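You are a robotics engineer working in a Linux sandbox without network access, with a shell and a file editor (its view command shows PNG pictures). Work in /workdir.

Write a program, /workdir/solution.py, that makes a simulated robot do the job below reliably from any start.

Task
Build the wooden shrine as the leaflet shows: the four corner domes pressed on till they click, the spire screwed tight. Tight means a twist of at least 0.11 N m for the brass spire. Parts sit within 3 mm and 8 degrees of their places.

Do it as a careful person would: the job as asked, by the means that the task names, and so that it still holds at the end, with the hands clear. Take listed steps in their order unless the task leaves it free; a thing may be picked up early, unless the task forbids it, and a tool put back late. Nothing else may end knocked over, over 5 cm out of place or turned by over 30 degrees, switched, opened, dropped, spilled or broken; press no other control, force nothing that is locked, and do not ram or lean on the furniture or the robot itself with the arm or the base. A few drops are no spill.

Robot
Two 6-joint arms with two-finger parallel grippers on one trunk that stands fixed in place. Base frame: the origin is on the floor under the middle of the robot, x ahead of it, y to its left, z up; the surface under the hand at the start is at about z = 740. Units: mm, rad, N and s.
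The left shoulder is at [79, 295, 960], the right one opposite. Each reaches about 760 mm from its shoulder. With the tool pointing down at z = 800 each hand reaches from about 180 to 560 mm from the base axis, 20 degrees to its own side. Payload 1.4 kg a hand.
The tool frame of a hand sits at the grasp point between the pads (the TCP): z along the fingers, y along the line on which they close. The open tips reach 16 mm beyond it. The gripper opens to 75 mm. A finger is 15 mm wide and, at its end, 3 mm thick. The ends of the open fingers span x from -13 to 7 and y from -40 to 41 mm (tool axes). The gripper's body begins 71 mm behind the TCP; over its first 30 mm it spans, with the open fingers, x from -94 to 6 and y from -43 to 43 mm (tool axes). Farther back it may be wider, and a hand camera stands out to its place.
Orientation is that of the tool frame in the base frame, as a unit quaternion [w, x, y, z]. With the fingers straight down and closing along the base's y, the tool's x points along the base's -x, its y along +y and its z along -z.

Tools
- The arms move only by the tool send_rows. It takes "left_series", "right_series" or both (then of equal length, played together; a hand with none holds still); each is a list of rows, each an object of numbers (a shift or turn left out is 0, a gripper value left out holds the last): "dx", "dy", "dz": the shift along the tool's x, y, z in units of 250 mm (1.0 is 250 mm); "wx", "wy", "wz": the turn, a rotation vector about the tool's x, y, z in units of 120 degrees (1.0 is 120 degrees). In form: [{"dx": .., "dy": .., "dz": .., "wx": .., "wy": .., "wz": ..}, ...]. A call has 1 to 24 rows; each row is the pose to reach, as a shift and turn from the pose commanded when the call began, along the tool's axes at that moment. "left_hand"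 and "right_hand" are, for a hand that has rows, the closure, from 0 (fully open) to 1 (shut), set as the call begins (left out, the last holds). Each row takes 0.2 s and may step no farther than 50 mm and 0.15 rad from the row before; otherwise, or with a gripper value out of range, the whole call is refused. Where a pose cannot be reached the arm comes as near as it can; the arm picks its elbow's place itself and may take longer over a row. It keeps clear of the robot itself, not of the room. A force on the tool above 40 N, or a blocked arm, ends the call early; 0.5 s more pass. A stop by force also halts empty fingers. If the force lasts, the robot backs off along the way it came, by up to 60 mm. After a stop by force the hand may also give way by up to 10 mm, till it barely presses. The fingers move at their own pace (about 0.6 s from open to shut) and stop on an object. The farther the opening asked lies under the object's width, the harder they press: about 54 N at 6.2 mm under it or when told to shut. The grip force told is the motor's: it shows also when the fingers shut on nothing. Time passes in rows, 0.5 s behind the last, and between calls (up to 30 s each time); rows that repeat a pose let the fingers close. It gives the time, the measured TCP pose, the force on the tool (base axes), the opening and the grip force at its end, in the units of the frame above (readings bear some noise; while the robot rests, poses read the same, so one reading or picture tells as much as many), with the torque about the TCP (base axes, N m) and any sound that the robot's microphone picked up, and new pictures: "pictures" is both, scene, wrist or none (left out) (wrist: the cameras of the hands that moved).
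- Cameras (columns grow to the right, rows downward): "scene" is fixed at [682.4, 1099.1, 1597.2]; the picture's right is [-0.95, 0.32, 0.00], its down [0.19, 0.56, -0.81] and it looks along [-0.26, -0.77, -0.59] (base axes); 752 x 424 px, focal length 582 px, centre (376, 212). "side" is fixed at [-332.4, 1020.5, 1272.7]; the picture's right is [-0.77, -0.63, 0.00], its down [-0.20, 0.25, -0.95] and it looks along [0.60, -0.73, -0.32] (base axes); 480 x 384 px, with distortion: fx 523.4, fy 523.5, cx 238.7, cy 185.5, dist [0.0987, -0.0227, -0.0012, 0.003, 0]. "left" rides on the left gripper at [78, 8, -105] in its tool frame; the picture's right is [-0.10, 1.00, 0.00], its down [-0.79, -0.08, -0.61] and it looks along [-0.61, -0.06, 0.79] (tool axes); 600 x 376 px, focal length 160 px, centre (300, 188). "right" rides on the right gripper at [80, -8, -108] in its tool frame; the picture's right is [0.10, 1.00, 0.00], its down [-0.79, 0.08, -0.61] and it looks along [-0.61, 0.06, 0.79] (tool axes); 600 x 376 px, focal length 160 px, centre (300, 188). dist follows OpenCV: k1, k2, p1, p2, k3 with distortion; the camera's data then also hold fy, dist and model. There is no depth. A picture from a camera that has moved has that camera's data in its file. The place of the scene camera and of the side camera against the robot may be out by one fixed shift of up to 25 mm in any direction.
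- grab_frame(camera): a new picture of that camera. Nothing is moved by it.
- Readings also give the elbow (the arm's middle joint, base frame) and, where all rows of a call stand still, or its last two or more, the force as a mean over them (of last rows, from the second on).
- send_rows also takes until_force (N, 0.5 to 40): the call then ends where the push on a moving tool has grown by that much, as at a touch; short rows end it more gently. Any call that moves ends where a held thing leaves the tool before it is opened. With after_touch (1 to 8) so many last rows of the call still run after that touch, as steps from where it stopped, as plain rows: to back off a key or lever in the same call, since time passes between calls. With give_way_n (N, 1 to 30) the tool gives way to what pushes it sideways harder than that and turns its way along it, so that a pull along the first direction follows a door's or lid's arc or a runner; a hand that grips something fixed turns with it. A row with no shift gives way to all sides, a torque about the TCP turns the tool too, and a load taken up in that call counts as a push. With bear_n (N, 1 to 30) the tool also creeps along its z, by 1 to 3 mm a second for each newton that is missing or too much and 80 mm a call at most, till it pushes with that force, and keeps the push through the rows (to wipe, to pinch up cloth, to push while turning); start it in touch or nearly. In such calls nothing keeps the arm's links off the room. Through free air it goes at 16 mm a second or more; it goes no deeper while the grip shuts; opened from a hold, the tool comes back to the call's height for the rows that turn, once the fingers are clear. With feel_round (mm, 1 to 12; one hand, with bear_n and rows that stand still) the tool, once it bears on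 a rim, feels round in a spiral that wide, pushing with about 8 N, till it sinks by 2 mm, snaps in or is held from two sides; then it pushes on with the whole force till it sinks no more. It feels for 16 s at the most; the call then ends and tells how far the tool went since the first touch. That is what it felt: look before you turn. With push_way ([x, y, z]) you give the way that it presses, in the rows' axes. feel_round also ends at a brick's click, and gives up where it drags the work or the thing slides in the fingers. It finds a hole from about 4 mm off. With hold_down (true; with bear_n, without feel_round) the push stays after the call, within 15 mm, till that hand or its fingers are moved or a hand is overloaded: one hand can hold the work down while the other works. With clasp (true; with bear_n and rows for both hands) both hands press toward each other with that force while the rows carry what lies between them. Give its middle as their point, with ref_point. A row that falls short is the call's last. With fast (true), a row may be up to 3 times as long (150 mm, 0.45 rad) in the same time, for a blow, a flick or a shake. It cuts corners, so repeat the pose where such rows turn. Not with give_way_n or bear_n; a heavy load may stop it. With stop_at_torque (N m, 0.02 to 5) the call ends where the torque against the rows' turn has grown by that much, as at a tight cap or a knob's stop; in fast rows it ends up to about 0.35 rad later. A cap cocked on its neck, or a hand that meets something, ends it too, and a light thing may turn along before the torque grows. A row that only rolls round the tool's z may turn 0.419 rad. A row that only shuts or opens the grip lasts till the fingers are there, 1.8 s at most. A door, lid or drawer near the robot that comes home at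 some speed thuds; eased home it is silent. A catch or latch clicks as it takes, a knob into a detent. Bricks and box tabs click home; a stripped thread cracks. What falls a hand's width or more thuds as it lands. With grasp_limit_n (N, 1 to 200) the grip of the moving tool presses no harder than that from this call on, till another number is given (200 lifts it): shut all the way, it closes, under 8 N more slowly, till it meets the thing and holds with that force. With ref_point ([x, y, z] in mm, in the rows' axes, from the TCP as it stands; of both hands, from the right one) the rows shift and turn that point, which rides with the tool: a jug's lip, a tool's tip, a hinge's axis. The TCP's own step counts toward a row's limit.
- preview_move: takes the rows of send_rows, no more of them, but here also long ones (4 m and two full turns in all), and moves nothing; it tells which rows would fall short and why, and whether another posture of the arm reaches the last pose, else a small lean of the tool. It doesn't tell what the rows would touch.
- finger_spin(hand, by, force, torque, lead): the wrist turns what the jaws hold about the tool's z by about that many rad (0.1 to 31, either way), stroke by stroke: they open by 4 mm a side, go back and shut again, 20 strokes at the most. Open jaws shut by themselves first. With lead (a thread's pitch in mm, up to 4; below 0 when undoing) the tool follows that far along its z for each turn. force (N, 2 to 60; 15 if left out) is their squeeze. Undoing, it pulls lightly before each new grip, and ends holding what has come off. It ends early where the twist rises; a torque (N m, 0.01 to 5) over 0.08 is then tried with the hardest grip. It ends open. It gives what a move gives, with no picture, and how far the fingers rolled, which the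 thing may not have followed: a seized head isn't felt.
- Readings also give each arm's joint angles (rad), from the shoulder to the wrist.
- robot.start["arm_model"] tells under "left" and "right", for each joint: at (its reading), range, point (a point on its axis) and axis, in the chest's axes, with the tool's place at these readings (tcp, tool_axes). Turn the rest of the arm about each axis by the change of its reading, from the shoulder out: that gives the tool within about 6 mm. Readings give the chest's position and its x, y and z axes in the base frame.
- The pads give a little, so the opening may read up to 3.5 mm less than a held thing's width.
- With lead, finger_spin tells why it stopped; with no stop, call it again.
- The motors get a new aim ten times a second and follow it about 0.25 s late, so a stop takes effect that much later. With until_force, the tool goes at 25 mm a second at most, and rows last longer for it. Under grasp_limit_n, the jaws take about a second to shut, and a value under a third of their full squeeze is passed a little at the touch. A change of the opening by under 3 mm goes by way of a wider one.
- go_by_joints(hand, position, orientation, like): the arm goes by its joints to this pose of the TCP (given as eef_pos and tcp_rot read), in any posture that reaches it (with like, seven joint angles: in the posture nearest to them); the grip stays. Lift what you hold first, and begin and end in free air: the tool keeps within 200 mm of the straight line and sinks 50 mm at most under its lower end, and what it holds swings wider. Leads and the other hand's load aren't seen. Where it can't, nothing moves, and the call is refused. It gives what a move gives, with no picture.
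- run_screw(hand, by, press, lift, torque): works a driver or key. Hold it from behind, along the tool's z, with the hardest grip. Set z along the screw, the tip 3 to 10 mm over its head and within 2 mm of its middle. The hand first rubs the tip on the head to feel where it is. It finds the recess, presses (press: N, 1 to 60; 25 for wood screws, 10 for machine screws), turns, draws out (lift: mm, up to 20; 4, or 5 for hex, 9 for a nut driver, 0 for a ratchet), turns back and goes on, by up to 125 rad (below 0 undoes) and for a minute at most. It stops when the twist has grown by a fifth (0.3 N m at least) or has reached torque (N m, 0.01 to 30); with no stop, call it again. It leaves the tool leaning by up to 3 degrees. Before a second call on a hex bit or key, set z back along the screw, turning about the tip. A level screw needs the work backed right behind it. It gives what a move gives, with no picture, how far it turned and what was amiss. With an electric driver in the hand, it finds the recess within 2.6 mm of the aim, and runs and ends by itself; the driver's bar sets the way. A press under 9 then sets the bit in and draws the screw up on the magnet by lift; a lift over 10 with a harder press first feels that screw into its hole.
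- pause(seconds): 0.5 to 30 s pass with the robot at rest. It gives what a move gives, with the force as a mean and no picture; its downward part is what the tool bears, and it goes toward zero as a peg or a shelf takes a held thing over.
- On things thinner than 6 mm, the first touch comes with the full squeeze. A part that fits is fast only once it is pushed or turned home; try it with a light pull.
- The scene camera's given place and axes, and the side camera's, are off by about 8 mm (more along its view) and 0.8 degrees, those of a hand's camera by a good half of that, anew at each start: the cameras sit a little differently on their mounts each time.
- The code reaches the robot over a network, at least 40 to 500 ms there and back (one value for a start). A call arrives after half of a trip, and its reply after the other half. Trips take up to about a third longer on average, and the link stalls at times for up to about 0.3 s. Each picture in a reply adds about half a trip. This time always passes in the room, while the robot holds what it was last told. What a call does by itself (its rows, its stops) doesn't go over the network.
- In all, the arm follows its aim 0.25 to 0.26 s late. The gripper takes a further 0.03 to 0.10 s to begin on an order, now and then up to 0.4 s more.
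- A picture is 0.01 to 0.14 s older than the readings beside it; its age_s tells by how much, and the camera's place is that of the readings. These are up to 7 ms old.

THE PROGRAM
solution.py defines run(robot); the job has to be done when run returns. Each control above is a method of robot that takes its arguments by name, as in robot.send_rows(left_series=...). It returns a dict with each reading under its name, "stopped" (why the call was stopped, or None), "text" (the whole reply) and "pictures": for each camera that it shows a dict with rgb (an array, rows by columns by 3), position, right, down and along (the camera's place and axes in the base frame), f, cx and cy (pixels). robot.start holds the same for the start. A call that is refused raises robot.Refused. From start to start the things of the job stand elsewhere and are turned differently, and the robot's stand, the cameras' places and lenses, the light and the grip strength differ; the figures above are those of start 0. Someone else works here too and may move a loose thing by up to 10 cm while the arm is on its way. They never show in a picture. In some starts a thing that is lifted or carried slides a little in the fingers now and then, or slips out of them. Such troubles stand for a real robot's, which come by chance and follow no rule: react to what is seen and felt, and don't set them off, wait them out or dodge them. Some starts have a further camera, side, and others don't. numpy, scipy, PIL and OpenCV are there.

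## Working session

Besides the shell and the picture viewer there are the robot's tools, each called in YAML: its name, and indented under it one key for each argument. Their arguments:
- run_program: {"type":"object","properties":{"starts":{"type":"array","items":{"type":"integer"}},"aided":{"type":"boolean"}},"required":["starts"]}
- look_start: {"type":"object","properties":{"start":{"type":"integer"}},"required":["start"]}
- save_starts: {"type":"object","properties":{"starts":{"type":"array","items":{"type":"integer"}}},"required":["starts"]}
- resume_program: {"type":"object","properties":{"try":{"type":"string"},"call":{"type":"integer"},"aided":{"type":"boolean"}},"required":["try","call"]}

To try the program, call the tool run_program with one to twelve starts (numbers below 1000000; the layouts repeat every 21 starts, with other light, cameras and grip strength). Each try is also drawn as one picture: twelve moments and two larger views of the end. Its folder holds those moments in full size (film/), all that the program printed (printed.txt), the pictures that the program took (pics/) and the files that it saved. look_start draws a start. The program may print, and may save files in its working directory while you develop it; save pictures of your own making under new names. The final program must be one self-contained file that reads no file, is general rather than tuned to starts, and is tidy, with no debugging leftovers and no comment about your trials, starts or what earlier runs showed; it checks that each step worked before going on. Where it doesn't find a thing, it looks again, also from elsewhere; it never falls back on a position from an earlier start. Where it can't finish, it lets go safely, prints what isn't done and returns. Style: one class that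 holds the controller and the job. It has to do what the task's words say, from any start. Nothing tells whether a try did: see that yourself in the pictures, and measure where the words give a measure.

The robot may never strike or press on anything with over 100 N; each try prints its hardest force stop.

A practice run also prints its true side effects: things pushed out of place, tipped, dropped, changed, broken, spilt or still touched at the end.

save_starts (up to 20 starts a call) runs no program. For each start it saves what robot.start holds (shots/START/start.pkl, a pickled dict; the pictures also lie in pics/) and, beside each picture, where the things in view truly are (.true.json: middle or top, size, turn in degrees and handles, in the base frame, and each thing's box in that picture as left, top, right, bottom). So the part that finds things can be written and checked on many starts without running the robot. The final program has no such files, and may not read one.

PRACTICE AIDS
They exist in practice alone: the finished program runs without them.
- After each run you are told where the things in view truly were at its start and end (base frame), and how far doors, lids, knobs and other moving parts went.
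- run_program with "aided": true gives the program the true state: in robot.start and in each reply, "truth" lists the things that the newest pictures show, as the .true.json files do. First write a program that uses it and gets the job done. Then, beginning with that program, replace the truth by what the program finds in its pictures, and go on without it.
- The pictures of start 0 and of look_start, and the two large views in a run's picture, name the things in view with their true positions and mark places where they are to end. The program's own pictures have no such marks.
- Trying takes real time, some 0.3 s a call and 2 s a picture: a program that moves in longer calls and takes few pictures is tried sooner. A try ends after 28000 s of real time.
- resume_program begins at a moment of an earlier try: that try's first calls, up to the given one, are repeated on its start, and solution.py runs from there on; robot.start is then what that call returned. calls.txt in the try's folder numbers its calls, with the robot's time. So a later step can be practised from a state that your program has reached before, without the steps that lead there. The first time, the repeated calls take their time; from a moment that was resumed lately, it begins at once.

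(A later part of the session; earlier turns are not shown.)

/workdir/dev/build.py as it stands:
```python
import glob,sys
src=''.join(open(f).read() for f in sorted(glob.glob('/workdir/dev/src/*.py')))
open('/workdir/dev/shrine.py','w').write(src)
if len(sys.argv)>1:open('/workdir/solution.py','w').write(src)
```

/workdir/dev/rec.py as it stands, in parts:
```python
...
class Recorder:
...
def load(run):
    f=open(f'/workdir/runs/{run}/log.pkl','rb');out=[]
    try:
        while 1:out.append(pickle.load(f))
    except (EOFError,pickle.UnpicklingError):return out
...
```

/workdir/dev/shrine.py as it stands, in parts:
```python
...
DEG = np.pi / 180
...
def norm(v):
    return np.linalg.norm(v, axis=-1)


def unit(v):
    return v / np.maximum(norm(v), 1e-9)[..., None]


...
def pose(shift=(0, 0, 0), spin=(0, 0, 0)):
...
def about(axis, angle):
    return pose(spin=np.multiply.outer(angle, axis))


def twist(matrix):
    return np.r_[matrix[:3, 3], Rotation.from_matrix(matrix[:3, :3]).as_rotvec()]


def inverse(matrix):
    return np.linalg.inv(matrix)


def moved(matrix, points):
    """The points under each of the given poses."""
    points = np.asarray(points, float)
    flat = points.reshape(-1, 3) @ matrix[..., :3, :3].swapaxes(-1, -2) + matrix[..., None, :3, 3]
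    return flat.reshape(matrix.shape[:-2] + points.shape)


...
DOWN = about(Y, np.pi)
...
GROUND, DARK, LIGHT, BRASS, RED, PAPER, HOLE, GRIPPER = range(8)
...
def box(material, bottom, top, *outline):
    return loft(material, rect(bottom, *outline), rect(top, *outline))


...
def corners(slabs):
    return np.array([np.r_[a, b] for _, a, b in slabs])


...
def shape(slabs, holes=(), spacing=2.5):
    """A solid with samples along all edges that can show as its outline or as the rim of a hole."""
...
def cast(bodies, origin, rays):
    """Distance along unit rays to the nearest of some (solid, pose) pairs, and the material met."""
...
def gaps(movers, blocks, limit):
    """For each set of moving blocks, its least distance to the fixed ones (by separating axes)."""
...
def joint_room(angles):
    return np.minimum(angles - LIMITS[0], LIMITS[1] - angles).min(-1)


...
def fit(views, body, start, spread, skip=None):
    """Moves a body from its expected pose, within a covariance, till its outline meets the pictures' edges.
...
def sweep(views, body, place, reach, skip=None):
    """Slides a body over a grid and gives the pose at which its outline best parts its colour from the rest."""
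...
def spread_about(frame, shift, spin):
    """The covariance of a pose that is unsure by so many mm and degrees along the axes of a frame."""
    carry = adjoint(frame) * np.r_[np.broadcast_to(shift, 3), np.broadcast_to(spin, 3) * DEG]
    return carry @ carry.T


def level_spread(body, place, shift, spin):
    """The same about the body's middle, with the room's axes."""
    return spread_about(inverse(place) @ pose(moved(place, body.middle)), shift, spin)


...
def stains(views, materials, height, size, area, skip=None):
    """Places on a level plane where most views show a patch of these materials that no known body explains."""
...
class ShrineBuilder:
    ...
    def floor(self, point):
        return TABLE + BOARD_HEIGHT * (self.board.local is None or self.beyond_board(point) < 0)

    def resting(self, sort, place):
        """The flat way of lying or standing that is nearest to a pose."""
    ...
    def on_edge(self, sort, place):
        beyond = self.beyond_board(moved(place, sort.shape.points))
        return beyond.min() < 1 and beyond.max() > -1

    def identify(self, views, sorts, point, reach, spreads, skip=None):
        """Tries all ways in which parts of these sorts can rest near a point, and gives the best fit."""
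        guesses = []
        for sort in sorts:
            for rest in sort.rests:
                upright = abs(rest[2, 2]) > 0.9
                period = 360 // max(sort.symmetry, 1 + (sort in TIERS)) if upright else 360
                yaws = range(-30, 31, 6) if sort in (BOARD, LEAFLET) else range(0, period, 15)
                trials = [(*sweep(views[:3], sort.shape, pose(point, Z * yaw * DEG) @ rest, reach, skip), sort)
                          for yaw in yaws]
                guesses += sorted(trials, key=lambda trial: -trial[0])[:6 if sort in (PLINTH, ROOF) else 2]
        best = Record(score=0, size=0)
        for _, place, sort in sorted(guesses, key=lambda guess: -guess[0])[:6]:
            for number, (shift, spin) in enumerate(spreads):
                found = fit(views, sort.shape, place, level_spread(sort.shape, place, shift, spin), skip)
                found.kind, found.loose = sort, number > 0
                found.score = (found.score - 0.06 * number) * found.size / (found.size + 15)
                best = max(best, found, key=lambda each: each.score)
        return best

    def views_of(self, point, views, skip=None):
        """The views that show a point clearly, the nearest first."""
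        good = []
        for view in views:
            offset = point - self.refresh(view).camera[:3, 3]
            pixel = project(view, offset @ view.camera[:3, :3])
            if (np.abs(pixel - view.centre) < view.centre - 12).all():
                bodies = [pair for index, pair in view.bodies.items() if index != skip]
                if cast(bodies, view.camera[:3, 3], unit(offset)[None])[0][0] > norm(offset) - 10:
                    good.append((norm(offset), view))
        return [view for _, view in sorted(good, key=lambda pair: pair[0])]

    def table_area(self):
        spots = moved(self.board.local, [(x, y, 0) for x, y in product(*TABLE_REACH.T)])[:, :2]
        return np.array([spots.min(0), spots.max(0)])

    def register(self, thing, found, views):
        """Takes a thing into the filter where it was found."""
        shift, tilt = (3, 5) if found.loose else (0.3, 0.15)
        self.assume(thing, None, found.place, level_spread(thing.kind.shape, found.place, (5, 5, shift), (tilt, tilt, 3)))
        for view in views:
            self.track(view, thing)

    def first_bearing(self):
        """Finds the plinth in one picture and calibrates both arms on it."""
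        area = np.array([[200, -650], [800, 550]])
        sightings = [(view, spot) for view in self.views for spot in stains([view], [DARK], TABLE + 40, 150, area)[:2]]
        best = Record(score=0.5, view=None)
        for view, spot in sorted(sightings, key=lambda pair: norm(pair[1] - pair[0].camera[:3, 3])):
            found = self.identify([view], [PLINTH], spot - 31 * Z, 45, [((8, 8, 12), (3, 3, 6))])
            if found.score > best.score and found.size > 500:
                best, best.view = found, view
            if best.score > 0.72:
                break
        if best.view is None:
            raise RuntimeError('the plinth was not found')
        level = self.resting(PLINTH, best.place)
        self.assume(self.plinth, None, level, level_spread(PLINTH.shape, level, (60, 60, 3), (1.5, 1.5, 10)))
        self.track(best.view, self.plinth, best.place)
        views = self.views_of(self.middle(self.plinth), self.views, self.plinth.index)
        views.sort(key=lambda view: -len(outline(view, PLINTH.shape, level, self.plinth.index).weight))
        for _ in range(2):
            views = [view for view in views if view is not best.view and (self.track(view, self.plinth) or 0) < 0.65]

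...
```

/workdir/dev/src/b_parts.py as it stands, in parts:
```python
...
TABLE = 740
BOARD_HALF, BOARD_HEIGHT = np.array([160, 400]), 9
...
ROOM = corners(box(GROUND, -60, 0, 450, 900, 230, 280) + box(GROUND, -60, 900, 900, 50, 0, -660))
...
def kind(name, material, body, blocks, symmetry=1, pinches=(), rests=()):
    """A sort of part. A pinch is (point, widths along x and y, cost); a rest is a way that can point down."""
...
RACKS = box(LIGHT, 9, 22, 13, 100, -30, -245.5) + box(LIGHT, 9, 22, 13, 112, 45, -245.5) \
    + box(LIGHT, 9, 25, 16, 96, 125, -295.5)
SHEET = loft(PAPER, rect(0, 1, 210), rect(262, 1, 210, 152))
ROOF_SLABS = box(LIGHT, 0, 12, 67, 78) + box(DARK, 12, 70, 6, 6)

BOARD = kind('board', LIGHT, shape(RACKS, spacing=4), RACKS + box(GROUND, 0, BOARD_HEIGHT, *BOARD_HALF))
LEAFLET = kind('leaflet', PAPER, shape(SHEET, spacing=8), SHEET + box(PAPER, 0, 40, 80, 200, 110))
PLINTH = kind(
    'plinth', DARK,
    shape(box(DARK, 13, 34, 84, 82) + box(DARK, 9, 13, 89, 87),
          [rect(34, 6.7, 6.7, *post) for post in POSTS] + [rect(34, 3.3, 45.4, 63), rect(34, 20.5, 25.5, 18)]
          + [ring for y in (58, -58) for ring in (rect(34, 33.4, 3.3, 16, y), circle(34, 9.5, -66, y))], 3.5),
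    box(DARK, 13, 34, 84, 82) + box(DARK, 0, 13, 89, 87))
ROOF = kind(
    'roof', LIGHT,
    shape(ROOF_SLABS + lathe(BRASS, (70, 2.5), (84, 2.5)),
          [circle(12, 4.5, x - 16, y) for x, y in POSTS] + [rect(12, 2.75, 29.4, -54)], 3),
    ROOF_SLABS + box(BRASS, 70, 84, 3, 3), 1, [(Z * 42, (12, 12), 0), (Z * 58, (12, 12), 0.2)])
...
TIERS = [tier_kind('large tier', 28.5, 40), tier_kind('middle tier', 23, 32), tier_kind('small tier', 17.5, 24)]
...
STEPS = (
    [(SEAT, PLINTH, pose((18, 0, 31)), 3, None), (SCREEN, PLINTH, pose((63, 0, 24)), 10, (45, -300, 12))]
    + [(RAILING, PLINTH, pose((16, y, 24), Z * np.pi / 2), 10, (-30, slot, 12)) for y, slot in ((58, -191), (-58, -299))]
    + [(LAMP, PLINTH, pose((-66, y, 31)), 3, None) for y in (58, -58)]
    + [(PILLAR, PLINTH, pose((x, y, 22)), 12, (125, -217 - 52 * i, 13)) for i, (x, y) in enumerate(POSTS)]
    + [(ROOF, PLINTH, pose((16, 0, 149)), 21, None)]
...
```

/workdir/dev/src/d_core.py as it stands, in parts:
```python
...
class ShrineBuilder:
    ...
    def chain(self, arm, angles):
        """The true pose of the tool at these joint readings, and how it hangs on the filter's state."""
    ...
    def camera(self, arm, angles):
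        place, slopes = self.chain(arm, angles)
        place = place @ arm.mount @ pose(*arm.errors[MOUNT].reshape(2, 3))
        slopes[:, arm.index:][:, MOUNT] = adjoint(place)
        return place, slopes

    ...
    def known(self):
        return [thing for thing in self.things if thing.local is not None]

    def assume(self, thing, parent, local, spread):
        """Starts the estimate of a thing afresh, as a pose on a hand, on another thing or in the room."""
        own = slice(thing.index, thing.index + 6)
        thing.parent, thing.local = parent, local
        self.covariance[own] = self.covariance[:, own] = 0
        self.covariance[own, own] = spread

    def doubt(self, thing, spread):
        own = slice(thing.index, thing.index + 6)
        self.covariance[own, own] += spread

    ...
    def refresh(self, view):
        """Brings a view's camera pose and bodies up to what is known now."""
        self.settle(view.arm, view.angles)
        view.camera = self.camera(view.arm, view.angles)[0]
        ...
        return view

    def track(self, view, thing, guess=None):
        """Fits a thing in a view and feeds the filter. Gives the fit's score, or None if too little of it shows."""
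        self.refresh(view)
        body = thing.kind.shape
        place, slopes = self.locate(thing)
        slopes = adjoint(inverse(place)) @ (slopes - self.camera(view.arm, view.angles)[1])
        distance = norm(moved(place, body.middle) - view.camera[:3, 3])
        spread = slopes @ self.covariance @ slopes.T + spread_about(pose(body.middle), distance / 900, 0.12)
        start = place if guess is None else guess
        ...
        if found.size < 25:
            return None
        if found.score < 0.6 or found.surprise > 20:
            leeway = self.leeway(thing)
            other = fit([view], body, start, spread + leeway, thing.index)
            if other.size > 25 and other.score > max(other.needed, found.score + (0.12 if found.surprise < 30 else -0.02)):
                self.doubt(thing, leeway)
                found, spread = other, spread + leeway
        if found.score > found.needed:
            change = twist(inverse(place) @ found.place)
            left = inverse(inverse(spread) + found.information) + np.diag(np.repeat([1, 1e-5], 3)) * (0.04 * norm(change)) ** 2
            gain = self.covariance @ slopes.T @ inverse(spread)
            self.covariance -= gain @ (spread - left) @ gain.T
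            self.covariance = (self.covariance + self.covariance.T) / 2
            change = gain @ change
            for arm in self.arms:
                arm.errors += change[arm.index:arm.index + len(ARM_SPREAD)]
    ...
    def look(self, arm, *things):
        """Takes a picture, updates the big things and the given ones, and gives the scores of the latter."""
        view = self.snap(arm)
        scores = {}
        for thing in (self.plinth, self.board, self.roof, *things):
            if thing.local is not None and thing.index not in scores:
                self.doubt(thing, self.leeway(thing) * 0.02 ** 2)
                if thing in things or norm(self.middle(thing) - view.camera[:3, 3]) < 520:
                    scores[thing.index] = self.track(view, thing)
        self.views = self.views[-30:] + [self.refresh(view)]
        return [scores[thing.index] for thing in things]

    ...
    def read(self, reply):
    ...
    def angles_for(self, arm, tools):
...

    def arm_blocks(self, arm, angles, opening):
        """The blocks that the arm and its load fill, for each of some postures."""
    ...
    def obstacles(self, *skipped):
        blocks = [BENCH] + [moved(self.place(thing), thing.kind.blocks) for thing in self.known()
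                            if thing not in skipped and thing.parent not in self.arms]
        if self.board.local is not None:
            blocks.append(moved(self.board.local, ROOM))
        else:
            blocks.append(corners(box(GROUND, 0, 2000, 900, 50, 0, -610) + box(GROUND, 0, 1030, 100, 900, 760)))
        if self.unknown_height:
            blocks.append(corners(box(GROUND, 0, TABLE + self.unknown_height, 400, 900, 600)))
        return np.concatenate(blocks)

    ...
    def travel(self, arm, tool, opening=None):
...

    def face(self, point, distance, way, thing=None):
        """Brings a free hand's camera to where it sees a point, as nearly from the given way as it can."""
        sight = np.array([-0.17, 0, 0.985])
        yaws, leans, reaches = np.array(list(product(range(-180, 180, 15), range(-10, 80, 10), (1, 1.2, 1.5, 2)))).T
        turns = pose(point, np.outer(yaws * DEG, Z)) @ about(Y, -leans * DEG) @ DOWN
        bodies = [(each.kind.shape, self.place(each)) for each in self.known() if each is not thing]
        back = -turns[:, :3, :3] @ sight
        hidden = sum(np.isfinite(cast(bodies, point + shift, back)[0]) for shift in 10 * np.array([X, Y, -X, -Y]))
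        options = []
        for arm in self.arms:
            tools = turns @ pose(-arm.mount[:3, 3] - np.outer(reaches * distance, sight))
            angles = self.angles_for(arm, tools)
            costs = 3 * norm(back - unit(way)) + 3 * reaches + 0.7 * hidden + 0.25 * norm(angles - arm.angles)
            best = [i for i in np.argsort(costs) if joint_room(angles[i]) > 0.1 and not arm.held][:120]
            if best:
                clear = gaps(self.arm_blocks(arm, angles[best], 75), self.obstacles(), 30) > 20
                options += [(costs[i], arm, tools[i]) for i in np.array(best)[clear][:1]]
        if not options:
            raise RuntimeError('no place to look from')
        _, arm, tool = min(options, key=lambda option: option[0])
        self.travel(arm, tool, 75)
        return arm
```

```bash
cd /workdir/dev; cat >> src/b_parts.py <<'E'
STOCKED_RACKS = kind('board', LIGHT, shape(
    RACKS + [(material, *np.split(hull + slot, 2)) for sort, _, _, _, slot in STEPS if slot
             for material, hull in zip(sort.shape.materials, sort.shape.hulls)], spacing=6), BOARD_SLABS)
E
python3 - <<'E'
p='src/b_parts.py';s=open(p).read()
s=s.replace("SHEET = loft","BOARD_SLABS = RACKS + box(GROUND, 0, BOARD_HEIGHT, *BOARD_HALF)\nSHEET = loft")
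s=s.replace("shape(RACKS, spacing=4), RACKS + box(GROUND, 0, BOARD_HEIGHT, *BOARD_HALF))","shape(RACKS, spacing=4), BOARD_SLABS)")
open(p,'w').write(s)
p='src/d_core.py';s=open(p).read()
a=s.index("    def face(self")
s=s[:a]+'''    def face(self, point, distance, way, thing=None, only=None, roll=None):
        """Brings a free hand's camera to where it sees a point, as nearly from the given way as it can."""
        sight = np.array([-0.17, 0, 0.985])
        yaws, leans, reaches = np.array(list(product(range(-180, 180, 15), range(-10, 80, 10), (1, 1.2, 1.5, 2)))).T
        turns = pose(point, np.outer(yaws * DEG, Z)) @ about(Y, -leans * DEG) @ DOWN
        bodies = [(each.kind.shape, self.place(each)) for each in self.known() if each is not thing]
        back = -turns[:, :3, :3] @ sight
        hidden = sum(np.isfinite(cast(bodies, point + shift, back)[0]) for shift in 10 * np.array([X, Y, -X, -Y]))
        options = []
        for arm in [only] if only else [arm for arm in self.arms if not arm.held]:
            tools = turns @ pose(-arm.mount[:3, 3] - np.outer(reaches * distance, sight))
            angles = self.angles_for(arm, tools)
            costs = 3 * norm(back - unit(np.asarray(way))) + 3 * reaches + 0.7 * hidden + 0.25 * norm(angles - arm.angles)
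            costs += 0 if roll is None else 2 * np.abs(angles[:, 5] - roll)
            best = np.argsort(costs)
            best = best[joint_room(angles[best]) > 0.1][:200]
            if len(best):
                clear = gaps(self.arm_blocks(arm, angles[best], 75), self.obstacles(), 30) > 20
                options += [(costs[i], arm, tools[i]) for i in best[clear][:1]]
        if not options:
            raise RuntimeError('no place to look from')
        _, arm, tool = min(options, key=lambda option: option[0])
        self.travel(arm, tool, 75)
        return arm
'''
s=s.replace("""        if self.board.local is not None:
            blocks.append(moved(self.board.local, ROOM))
        else:
            blocks.append(corners(box(GROUND, 0, 2000, 900, 50, 0, -610) + box(GROUND, 0, 1030, 100, 900, 760)))
""","""        blocks.append(UNSEEN_ROOM if self.leaflet.local is None else moved(self.board.local, ROOM))
""")
s=s.replace("self.views = self.views[-30:]","self.views = self.views[-45:]")
open(p,'w').write(s)
p='src/b_parts.py';s=open(p).read()
s=s.replace("BENCH = ","UNSEEN_ROOM = corners(box(GROUND, 0, 2000, 900, 50, 0, -610) + box(GROUND, 0, 1030, 100, 900, 760))\nBENCH = ")
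open(p,'w').write(s)

p='src/e_find.py';s=open(p).read()
a=s.index("    def identify(");b=s.index("    def views_of(")
s=s[:a]+'''    def identify(self, views, sort, point, reach, spreads, skip=None):
        """Tries all ways in which a part can rest near a point, and gives the best fit."""
        guesses = []
        for rest in sort.rests:
            period = 360 // max(sort.symmetry, 1 + (sort in TIERS)) if abs(rest[2, 2]) > 0.9 else 360
            yaws = range(-18, 19, 6) if sort in (STOCKED_RACKS, LEAFLET) else range(0, period, 15)
            trials = [sweep(views[:3], sort.shape, pose(point, Z * yaw * DEG) @ rest, reach, skip) for yaw in yaws]
            guesses += sorted(trials, key=lambda trial: -trial[0])[:6 if sort in (PLINTH, ROOF) else 2]
        best = Record(score=0, size=0)
        for _, place in sorted(guesses, key=lambda guess: -guess[0])[:6]:
            for number, (shift, spin) in enumerate(spreads):
                found = fit(views, sort.shape, place, level_spread(sort.shape, place, shift, spin), skip)
                found.loose, found.views = number > 0, views
                found.score = (found.score - 0.06 * number) * found.size / (found.size + 15)
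                best = max(best, found, key=lambda each: each.score)
        return best

'''+s[b:]
a=s.index("    def first_bearing(")
s=s[:a]+'''    def sight_plinth(self, arm):
        """Searches till one picture shows the plinth whole and beyond doubt."""
        area = np.array([[200, -650], [800, 550]])
        points = [np.array([x, y, TABLE + 40]) for x, y in product((450, 330), (-60, 120, -240))]
        if self.plinth.local is not None:
            points.insert(0, self.middle(self.plinth))
        for number, point in enumerate(points):
            self.face(point, 330, (-0.4, 0.25 * arm.side, 1), self.plinth, arm, 0.4 * (-1) ** number)
            view = self.snap(arm)
            spots = stains([view], [DARK], TABLE + 40, 150, area, self.plinth.index)[:3]
            for spot in sorted(spots, key=lambda spot: norm(spot - point)):
                found = self.identify([view], PLINTH, spot - 31 * Z, 45, [((8, 8, 12), (3, 3, 6))], self.plinth.index)
                if found.score > 0.78 and found.size > 450:
                    return view, found.place
        raise RuntimeError('the plinth was not found')

    def calibrate(self, arm):
        """Shows the plinth to an arm's camera in several postures."""
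        view, place = self.sight_plinth(arm)
        if self.plinth.local is None:
            level = self.resting(PLINTH, place)
            self.assume(self.plinth, None, level, level_spread(PLINTH.shape, level, (60, 60, 3), (1.5, 1.5, 10)))
        self.track(view, self.plinth, place)
        for x, y, roll in ((-0.7, 0.3, 0), (-0.4, 0.6, 0.9), (-0.1, 0.1, 1.4), (-0.5, -0.2, -0.7), (-0.2, 0.3, -1.4)):
            self.face(self.middle(self.plinth), 300, (x, y * arm.side, 1), self.plinth, arm, roll * arm.side)
            view = self.snap(arm)
            guess = sweep([view], PLINTH.shape, self.plinth.local, 30, self.plinth.index)[1]
            self.track(view, self.plinth, guess, 0.75)
            self.views.append(view)

    def find_big(self, thing, sort, points, reach, spreads, enough):
        best = Record(score=enough, place=None)
        for point in points:
            views = self.views_of(point + 25 * Z, self.views, thing.index)[:4]
            best = max(best, self.identify(views, sort, point, reach, spreads, thing.index), key=lambda each: each.score)
            if best.score > enough + 0.15:
                break
        if best.place is None:
            raise RuntimeError(f'the {sort.name} was not found')
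        return best

    def find_board(self):
        beside = np.array([490, self.middle(self.plinth)[1] - 260, TABLE])
        for x, way in ((-80, (-0.3, 0.4, 1)), (0, (-0.8, 0, 1)), (60, (-0.5, -0.3, 1))):
            self.look(self.face(beside + x * X, 330, way))
        points = beside + np.outer([0, 110, -110], Y)
        found = self.find_big(self.board, STOCKED_RACKS, points, 80, [((6, 6, 5), (1.5, 1.5, 3))], 0.35)
        middle = moved(found.place, BOARD.shape.middle)
        found.place = pose((*middle[:2], TABLE), twist(found.place)[3:] * Z) @ BOARD.rests[0]
        for part, step in zip(self.parts, STEPS):
            if step[4]:
                self.assume(part, self.board, pose(step[4]), spread_about(np.eye(4), 0.5, 1.5))
        self.register(self.board, found)

    def find_slab(self, thing, materials, height):
        spots = stains([self.refresh(view) for view in self.views], materials, TABLE + height, 140, self.table_area(),
                       thing.index)[:3]
        points = [np.r_[spot[:2], self.floor(spot)] for spot in spots]
        found = self.find_big(thing, thing.kind, points, 40, [((6, 6, 0.5), (0.3, 0.3, 6)), ((6, 6, 4), (3, 3, 6))], 0.4)
        self.register(thing, found)

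    def find_leaflet(self):
        points = moved(self.board.local, [(290, -40, 0), (290, 60, 0), (290, -140, 0)])
        found = self.find_big(self.leaflet, LEAFLET, points, 70, [((8, 8, 1), (0.5, 1, 3))], 0.25)
        self.assume(self.leaflet, None, found.place, np.eye(6))

    def scan_table(self):
        """Takes fresh pictures of the whole table."""
        self.views = []
        for number, y in enumerate(range(-440, 441, 220)):
            for x in (-110, 150)[::(-1) ** number]:
                point = moved(self.board.local, (x, y, 0)) + self.random.normal(0, (15, 15, 0))
                self.look(self.face(point, 280, (-0.15 if x < 0 else -0.3, -0.2 * (-1) ** number, 1)))

    def close_views(self, spot):
        """Near pictures of a spot from two sides. Those that are lacking are taken."""
        near = [view for view in self.views_of(spot, self.views) if norm(view.camera[:3, 3] - spot) < 215]
        inward = unit((self.arms[int(spot[1] < 0)].shoulder[:3, 3] - spot) * (1, 1, 0))
        for side in (1, -1):
            way = unit(Z + 0.6 * inward + 0.7 * side * np.cross(Z, inward))
            if not any(unit(view.camera[:3, 3] - spot) @ way > 0.9 for view in near):
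                self.look(self.face(spot, 160, way))
        return self.views_of(spot, self.views)[:4]

    def find_small(self, materials, size):
        """Looks closely at unexplained patches of these materials till the missing parts are matched to them."""
        missing = [part for part in self.parts if part.local is None and part.kind.material in materials]
        spreads = [((4, 4, 1), (0.5, 0.5, 8)), ((4, 4, 5), (9, 9, 8))]
        views = [self.refresh(view) for view in self.views]
        sightings = []
        for spot in stains(views, materials, TABLE + 20, size, self.table_area())[:2 * len(missing) + 2]:
            sure = [where for found, where, _ in sightings if found.score > 0.62]
            if len({tuple(where) for where in sure}) >= len(missing):
                break
            views, point = self.close_views(spot), np.r_[spot[:2], self.floor(spot)]
            for sort in {part.kind.name: part.kind for part in missing}.values():
                sightings.append((self.identify(views, sort, point, size / 2, spreads), spot, sort))
        for found, _, sort in sorted(sightings, key=lambda sighting: -sighting[0].score):
            part = next((part for part in missing if part.kind is sort and part.local is None), None)
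            if part and found.score > 0.45:
                middle = moved(found.place, sort.shape.middle)
                if all(norm(self.middle(other) - middle) > 16 for other in self.known()):
                    self.register(part, found)

    def survey(self):
        for arm in self.arms:
            self.calibrate(arm)
        self.find_board()
        self.find_leaflet()
        self.find_slab(self.plinth, [DARK], 43)
        self.unknown_height = 100
        self.scan_table()
        self.find_slab(self.roof, [LIGHT, DARK], 21)
        self.unknown_height = 45
        self.find_small([DARK, RED], 45)
        self.find_small([BRASS], 25)
        self.unknown_height = 0
'''
a=s.index("    def register(");b=s.index("    def sight_plinth")
s=s[:a]+'''    def register(self, thing, found):
        """Takes a thing into the filter where it was found. Away from the board's edge, it will lie flat."""
        place, flat = found.place, self.resting(thing.kind, found.place)
        loose = thing is not self.board and (self.on_edge(thing.kind, place) or place[2, :3] @ flat[2, :3] < 0.98)
        place, shift, tilt = (place, 3, 5) if loose else (place if thing is self.board else flat, 0.3, 0.15)
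        self.assume(thing, None, place, level_spread(thing.kind.shape, place, (4, 4, shift), (tilt, tilt, 3)))
        for view in found.views:
            self.track(view, thing)

'''+s[b:]
s=s.replace("return beyond.min() < 1 and beyond.max() > -1","return beyond.min() < 3 and beyond.max() > -3")
open(p,'w').write(s)
p='src/d_core.py';s=open(p).read()
s=s.replace("def track(self, view, thing, guess=None):","def track(self, view, thing, guess=None, needed=0):")
s=s.replace("if found.score > found.needed:","if found.score > max(needed, found.needed):")
open(p,'w').write(s)
E
cat > dbg.py <<'E'
import os;os.environ['OPENBLAS_NUM_THREADS']='1'
import sys,time,pickle,io,traceback
import shrine
from shrine import *
from rec import *
cv2.setNumThreads(1)
np.set_printoptions(precision=1,suppress=True,linewidth=190)
KINDS={k:v for k,v in vars(shrine).items() if isinstance(v,Record) and hasattr(v,'holds')}
KINDS.update({f'T{i}':t for i,t in enumerate(TIERS)})
CONST={**KINDS,**{k+'.s':v.shape for k,v in KINDS.items()}}
IDS={id(v):k for k,v in CONST.items()}
class P(pickle.Pickler):
    def persistent_id(s,o):return IDS.get(id(o))
class U(pickle.Unpickler):
    def persistent_load(s,k):return CONST[k]
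def pdesc(T):return f"{T[:3,3]} y{np.degrees(np.arctan2(T[1,0],T[0,0])):.0f} t{np.degrees(np.arccos(np.clip(T[2,2],-1,1))):.1f}"
def short(a):
    if isinstance(a,Record):
        if hasattr(a,'score'):return f"<{a.score:.2f} {a.size:.0f} {pdesc(a.place) if getattr(a,'place',None) is not None else ''}{' loose'*getattr(a,'loose',0)}>"
        if hasattr(a,'hold'):return f"<{a.arm.name} w{a.width:.0f} c{a.cost:.1f} last={a.last} {pdesc(a.place)} lean{np.degrees(np.arccos(-(a.place@a.hold)[2,2])):.0f}>"
        if hasattr(a,'rgb'):return f"v{a.n}"
        return getattr(a,'name',None) or a.kind.name+str((a.index-120)//6-3 if hasattr(a,'index') else '')
    if isinstance(a,np.ndarray):return pdesc(a) if a.shape==(4,4) else str(a)
    if isinstance(a,(list,tuple)):return '['+' '.join(map(short,a))+']'
    if isinstance(a,float):return f'{a:.2f}'
    return str(a)
class Debug(ShrineBuilder):
    def __init__(s,robot,out='out.txt',save=True):
        s.out=open(out,'w') if isinstance(out,str) else out;s.save=save;s.base=0;s.depth=0;s.notes=[]
        s.vf=open('views.pkl','wb') if save else None
        super().__init__(robot)
    def say(s,*a):print(s.robot.n+s.base,*[short(x) for x in a],file=s.out,flush=True)
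    def state(s,views=False):
        d={k:v for k,v in vars(s).items() if k not in('robot','out','vf','save','base')}
        if not views:d['views']=[]
        return d
    def checkpoint(s,tag):
        s.say('==',tag,f'cpu {time.process_time():.0f} clock',s.robot.last['clock'])
        if s.save:P(open(f'cp{s.robot.n+s.base}.pkl','wb')).dump(s.state())
    def restore(s,run,n):
        vars(s).update(U(open(f'/workdir/runs/{run}/cp{n}.pkl','rb')).load());s.base=n
    def snap(s,arm):
        s.flush_view();v=super().snap(arm);v.n=s.robot.n+s.base;s.__class__.cur=v;return v
    cur=None
    def flush_view(s):
        v=s.cur;s.__class__.cur=None
        if v is not None and s.vf:
            cam=s.camera(v.arm,v.angles)[0]
            P(s.vf).dump(dict(n=v.n,i=v.n-s.base,arm=v.arm.name,camera=cam,tool=s.chain(v.arm,v.angles)[0],hand=v.hand,bodies={t.index:(t.kind.shape,s.place(t)) for t in s.known()}));s.vf.flush()
    def send(s,*a,**k):
        s.flush_view();n=len(s.sounds)
        try:return super().send(*a,**k)
        finally:
            if s.sounds[n:]:s.say(*s.sounds[n:])
    def track(s,view,thing,*a,**k):
        rel=lambda:inverse(s.camera(view.arm,view.angles)[0])@s.place(thing)@pose(thing.kind.shape.middle)
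        s.refresh(view);A=rel();r=super().track(view,thing,*a,**k);d=twist(inverse(A)@rel())
        t=f"{thing.kind.name[:4]}:{r or 0:.2f}/{norm(d[:3]):.1f}/{norm(d[3:])/DEG:.1f}"
        if s.depth:s.notes.append(t)
        else:s.say('track',view,t)
        return r
    def look(s,arm,*t):
        s.depth=1;s.notes=[]
        try:return super().look(arm,*t)
        finally:s.depth=0;s.say('look',arm.name[0],*s.notes)
def spy(name,args=()):
    def f(s,*a,**k):
        try:r=getattr(ShrineBuilder,name)(s,*a,**k)
        except RuntimeError as e:s.say(name,'RAISED',str(e)[:150]);raise
        s.say(name,*[a[i] for i in args if i<len(a)],'->',r);return r
    if hasattr(ShrineBuilder,name):setattr(Debug,name,f)
for n,a in dict(identify=(0,1,2),register=(0,1),plan=(0,)).items():spy(n,a)
E
cat > ../solution.py <<'E'
import sys; sys.path.insert(0,'/workdir/dev')
from dbg import *
def run(robot):
    b=Debug(Recorder(robot))
    try:b.survey()
    except RuntimeError as e:print(e)
    b.flush_view();b.checkpoint('survey')
    for t in b.things:b.say(t,b.place(t) if t.local is not None else 'MISSING')
    print([t.kind.name for t in b.things if t.local is None],round(time.process_time()))
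E
python3 build.py
```

```text
(no output)
```

run_program:
  starts: [0,1,10,15]
  aided: true

```text
start 0: the program ran to its end; ended at 308 s after 102 calls; force stops 0; side effects: none; picture: runs/018_start0/film.png
truly, at the start (base frame, mm): shrine plinth middle [479.0, 40.0, 766.0], turned -90.0 degrees; red shrine seat middle [318.0, 36.0, 762.0], turned -103.0 degrees; fretted back screen middle [495.0, -260.0, 808.0], turned -90.0 degrees; side railing middle [420.0, -151.0, 776.0], turned -90.0 degrees; small shrine lamp middle [597.0, -429.0, 758.0], turned -32.0 degrees; side railing middle [420.0, -259.0, 776.0], turned -90.0 degrees; small shrine lamp middle [326.0, -333.0, 767.0], turned 8.0 degrees; shrine pillar middle [575.0, -177.0, 827.0], turned -90.0 degrees; shrine pillar middle [575.0, -229.0, 827.0], turned -90.0 degrees; shrine pillar middle [575.0, -281.0, 827.0], turned -90.0 degrees; shrine pillar middle [575.0, -333.0, 827.0], turned -90.0 degrees; shrine roof middle [520.0, 245.0, 791.0], turned -90.0 degrees; large tower tier middle [374.0, 415.0, 759.0], turned -98.0 degrees; middle tower tier middle [533.0, 448.0, 757.0], turned 25.0 degrees; small tower tier middle [443.0, 432.0, 759.0], turned 99.0 degrees; brass arch crest middle [495.0, -135.0, 772.0], turned -90.0 degrees
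truly, at the end (base frame, mm): shrine plinth middle [479.0, 40.0, 766.0], turned -90.0 degrees; red shrine seat middle [318.0, 36.0, 762.0], turned -103.0 degrees; fretted back screen middle [495.0, -260.0, 808.0], turned -90.0 degrees; side railing middle [420.0, -151.0, 776.0], turned -90.0 degrees; small shrine lamp middle [597.0, -429.0, 758.0], turned -32.0 degrees; side railing middle [420.0, -259.0, 776.0], turned -90.0 degrees; small shrine lamp middle [326.0, -333.0, 767.0], turned 8.0 degrees; shrine pillar middle [575.0, -177.0, 827.0], turned -90.0 degrees; shrine pillar middle [575.0, -229.0, 827.0], turned -90.0 degrees; shrine pillar middle [575.0, -281.0, 827.0], turned -90.0 degrees; shrine pillar middle [575.0, -333.0, 827.0], turned -90.0 degrees; shrine roof middle [520.0, 245.0, 791.0], turned -90.0 degrees; large tower tier middle [374.0, 415.0, 759.0], turned -98.0 degrees; middle tower tier middle [533.0, 448.0, 757.0], turned 25.0 degrees; small tower tier middle [443.0, 432.0, 759.0], turned 99.0 degrees; brass arch crest middle [495.0, -135.0, 772.0], turned -90.0 degrees
[] 74

start 1: the program ran to its end; ended at 439 s after 123 calls; force stops 0; side effects: none; picture: runs/018_start1/film.png
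truly, at the start (base frame, mm): shrine plinth middle [479.0, -110.0, 766.0], turned -90.0 degrees; red shrine seat middle [256.0, -344.0, 753.0], turned 85.0 degrees; fretted back screen middle [495.0, -410.0, 808.0], turned -90.0 degrees; side railing middle [420.0, -301.0, 776.0], turned -90.0 degrees; small shrine lamp middle [433.0, -229.0, 767.0], turned 169.0 degrees; side railing middle [420.0, -409.0, 776.0], turned -90.0 degrees; small shrine lamp middle [650.0, -473.0, 758.0], turned -6.0 degrees; shrine pillar middle [575.0, -327.0, 827.0], turned -90.0 degrees; shrine pillar middle [575.0, -379.0, 827.0], turned -90.0 degrees; shrine pillar middle [575.0, -431.0, 827.0], turned -90.0 degrees; shrine pillar middle [575.0, -483.0, 827.0], turned -90.0 degrees; shrine roof middle [520.0, 95.0, 791.0], turned -90.0 degrees; large tower tier middle [326.0, 247.0, 759.0], turned 28.0 degrees; middle tower tier middle [390.0, 79.0, 759.0], turned -84.0 degrees; small tower tier middle [453.0, 236.0, 759.0], turned 163.0 degrees; brass arch crest middle [495.0, -285.0, 772.0], turned -90.0 degrees
truly, at the end (base frame, mm): shrine plinth middle [479.0, -110.0, 766.0], turned -90.0 degrees; red shrine seat middle [256.0, -344.0, 753.0], turned 85.0 degrees; fretted back screen middle [495.0, -410.0, 808.0], turned -90.0 degrees; side railing middle [420.0, -301.0, 776.0], turned -90.0 degrees; small shrine lamp middle [433.0, -229.0, 767.0], turned 169.0 degrees; side railing middle [420.0, -409.0, 776.0], turned -90.0 degrees; small shrine lamp middle [650.0, -473.0, 758.0], turned -6.0 degrees; shrine pillar middle [575.0, -327.0, 827.0], turned -90.0 degrees; shrine pillar middle [575.0, -379.0, 827.0], turned -90.0 degrees; shrine pillar middle [575.0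, -431.0, 827.0], turned -90.0 degrees; shrine pillar middle [575.0, -483.0, 827.0], turned -90.0 degrees; shrine roof middle [499.0, 73.0, 791.0], turned -90.0 degrees; large tower tier middle [326.0, 247.0, 759.0], turned 28.0 degrees; middle tower tier middle [390.0, 79.0, 759.0], turned -84.0 degrees; small tower tier middle [453.0, 236.0, 759.0], turned 163.0 degrees; brass arch crest middle [495.0, -285.0, 772.0], turned -90.0 degrees
[] 117

start 10: the program ran to its end; ended at 366 s after 111 calls; force stops 0; side effects: none; picture: runs/018_start10/film.png
truly, at the start (base frame, mm): shrine plinth middle [429.0, 40.0, 766.0], turned -90.0 degrees; red shrine seat middle [294.0, -51.0, 762.0], turned 79.0 degrees; fretted back screen middle [445.0, -260.0, 808.0], turned -90.0 degrees; side railing middle [370.0, -151.0, 776.0], turned -90.0 degrees; small shrine lamp middle [587.0, -321.0, 750.0], turned 91.0 degrees; side railing middle [370.0, -259.0, 776.0], turned -90.0 degrees; small shrine lamp middle [208.0, -12.0, 758.0], turned -116.0 degrees; shrine pillar middle [525.0, -177.0, 827.0], turned -90.0 degrees; shrine pillar middle [525.0, -229.0, 827.0], turned -90.0 degrees; shrine pillar middle [525.0, -281.0, 827.0], turned -90.0 degrees; shrine pillar middle [525.0, -333.0, 827.0], turned -90.0 degrees; shrine roof middle [467.0, 220.0, 791.0], turned -8.0 degrees; large tower tier middle [670.0, 288.0, 750.0], turned -8.0 degrees; middle tower tier middle [387.0, 419.0, 759.0], turned 166.0 degrees; small tower tier middle [278.0, 377.0, 759.0], turned 52.0 degrees; brass arch crest middle [445.0, -135.0, 772.0], turned -90.0 degrees
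truly, at the end (base frame, mm): shrine plinth middle [429.0, 40.0, 766.0], turned -90.0 degrees; red shrine seat middle [294.0, -51.0, 762.0], turned 79.0 degrees; fretted back screen middle [445.0, -260.0, 808.0], turned -90.0 degrees; side railing middle [370.0, -151.0, 776.0], turned -90.0 degrees; small shrine lamp middle [587.0, -321.0, 750.0], turned 91.0 degrees; side railing middle [370.0, -259.0, 776.0], turned -90.0 degrees; small shrine lamp middle [208.0, -12.0, 758.0], turned -116.0 degrees; shrine pillar middle [525.0, -177.0, 827.0], turned -90.0 degrees; shrine pillar middle [525.0, -229.0, 827.0], turned -90.0 degrees; shrine pillar middle [525.0, -281.0, 827.0], turned -90.0 degrees; shrine pillar middle [525.0, -333.0, 827.0], turned -90.0 degrees; shrine roof middle [467.0, 220.0, 791.0], turned -8.0 degrees; large tower tier middle [670.0, 288.0, 750.0], turned -8.0 degrees; middle tower tier middle [387.0, 419.0, 759.0], turned 166.0 degrees; small tower tier middle [278.0, 377.0, 759.0], turned 52.0 degrees; brass arch crest middle [445.0, -135.0, 772.0], turned -90.0 degrees
[] 98

start 15: the program ran to its end; ended at 303 s after 101 calls; force stops 0; side effects: none; picture: runs/018_start15/film.png
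truly, at the start (base frame, mm): shrine plinth middle [529.0, -10.0, 766.0], turned -90.0 degrees; red shrine seat middle [385.0, -60.0, 762.0], turned -4.0 degrees; fretted back screen middle [545.0, -310.0, 808.0], turned -90.0 degrees; side railing middle [470.0, -201.0, 776.0], turned -90.0 degrees; small shrine lamp middle [511.0, -442.0, 758.0], turned 180.0 degrees; side railing middle [470.0, -309.0, 776.0], turned -90.0 degrees; small shrine lamp middle [307.0, -164.0, 750.0], turned -88.0 degrees; shrine pillar middle [625.0, -227.0, 827.0], turned -90.0 degrees; shrine pillar middle [625.0, -279.0, 827.0], turned -90.0 degrees; shrine pillar middle [625.0, -331.0, 827.0], turned -90.0 degrees; shrine pillar middle [625.0, -383.0, 827.0], turned -90.0 degrees; shrine roof middle [570.0, 195.0, 791.0], turned -90.0 degrees; large tower tier middle [774.0, 290.0, 750.0], turned 97.0 degrees; middle tower tier middle [359.0, 309.0, 759.0], turned -22.0 degrees; small tower tier middle [389.0, 20.0, 759.0], turned -152.0 degrees; brass arch crest middle [545.0, -185.0, 772.0], turned -90.0 degrees
truly, at the end (base frame, mm): shrine plinth middle [529.0, -10.0, 766.0], turned -90.0 degrees; red shrine seat middle [385.0, -60.0, 762.0], turned -4.0 degrees; fretted back screen middle [545.0, -310.0, 808.0], turned -90.0 degrees; side railing middle [470.0, -201.0, 776.0], turned -90.0 degrees; small shrine lamp middle [511.0, -442.0, 758.0], turned 180.0 degrees; side railing middle [470.0, -309.0, 776.0], turned -90.0 degrees; small shrine lamp middle [307.0, -164.0, 750.0], turned -88.0 degrees; shrine pillar middle [625.0, -227.0, 827.0], turned -90.0 degrees; shrine pillar middle [625.0, -279.0, 827.0], turned -90.0 degrees; shrine pillar middle [625.0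, -331.0, 827.0], turned -90.0 degrees; shrine pillar middle [625.0, -383.0, 827.0], turned -90.0 degrees; shrine roof middle [570.0, 195.0, 791.0], turned -90.0 degrees; large tower tier middle [774.0, 290.0, 750.0], turned 97.0 degrees; middle tower tier middle [359.0, 309.0, 759.0], turned -22.0 degrees; small tower tier middle [389.0, 20.0, 759.0], turned -152.0 degrees; brass arch crest middle [545.0, -185.0, 772.0], turned -90.0 degrees
['lamp'] 78
```

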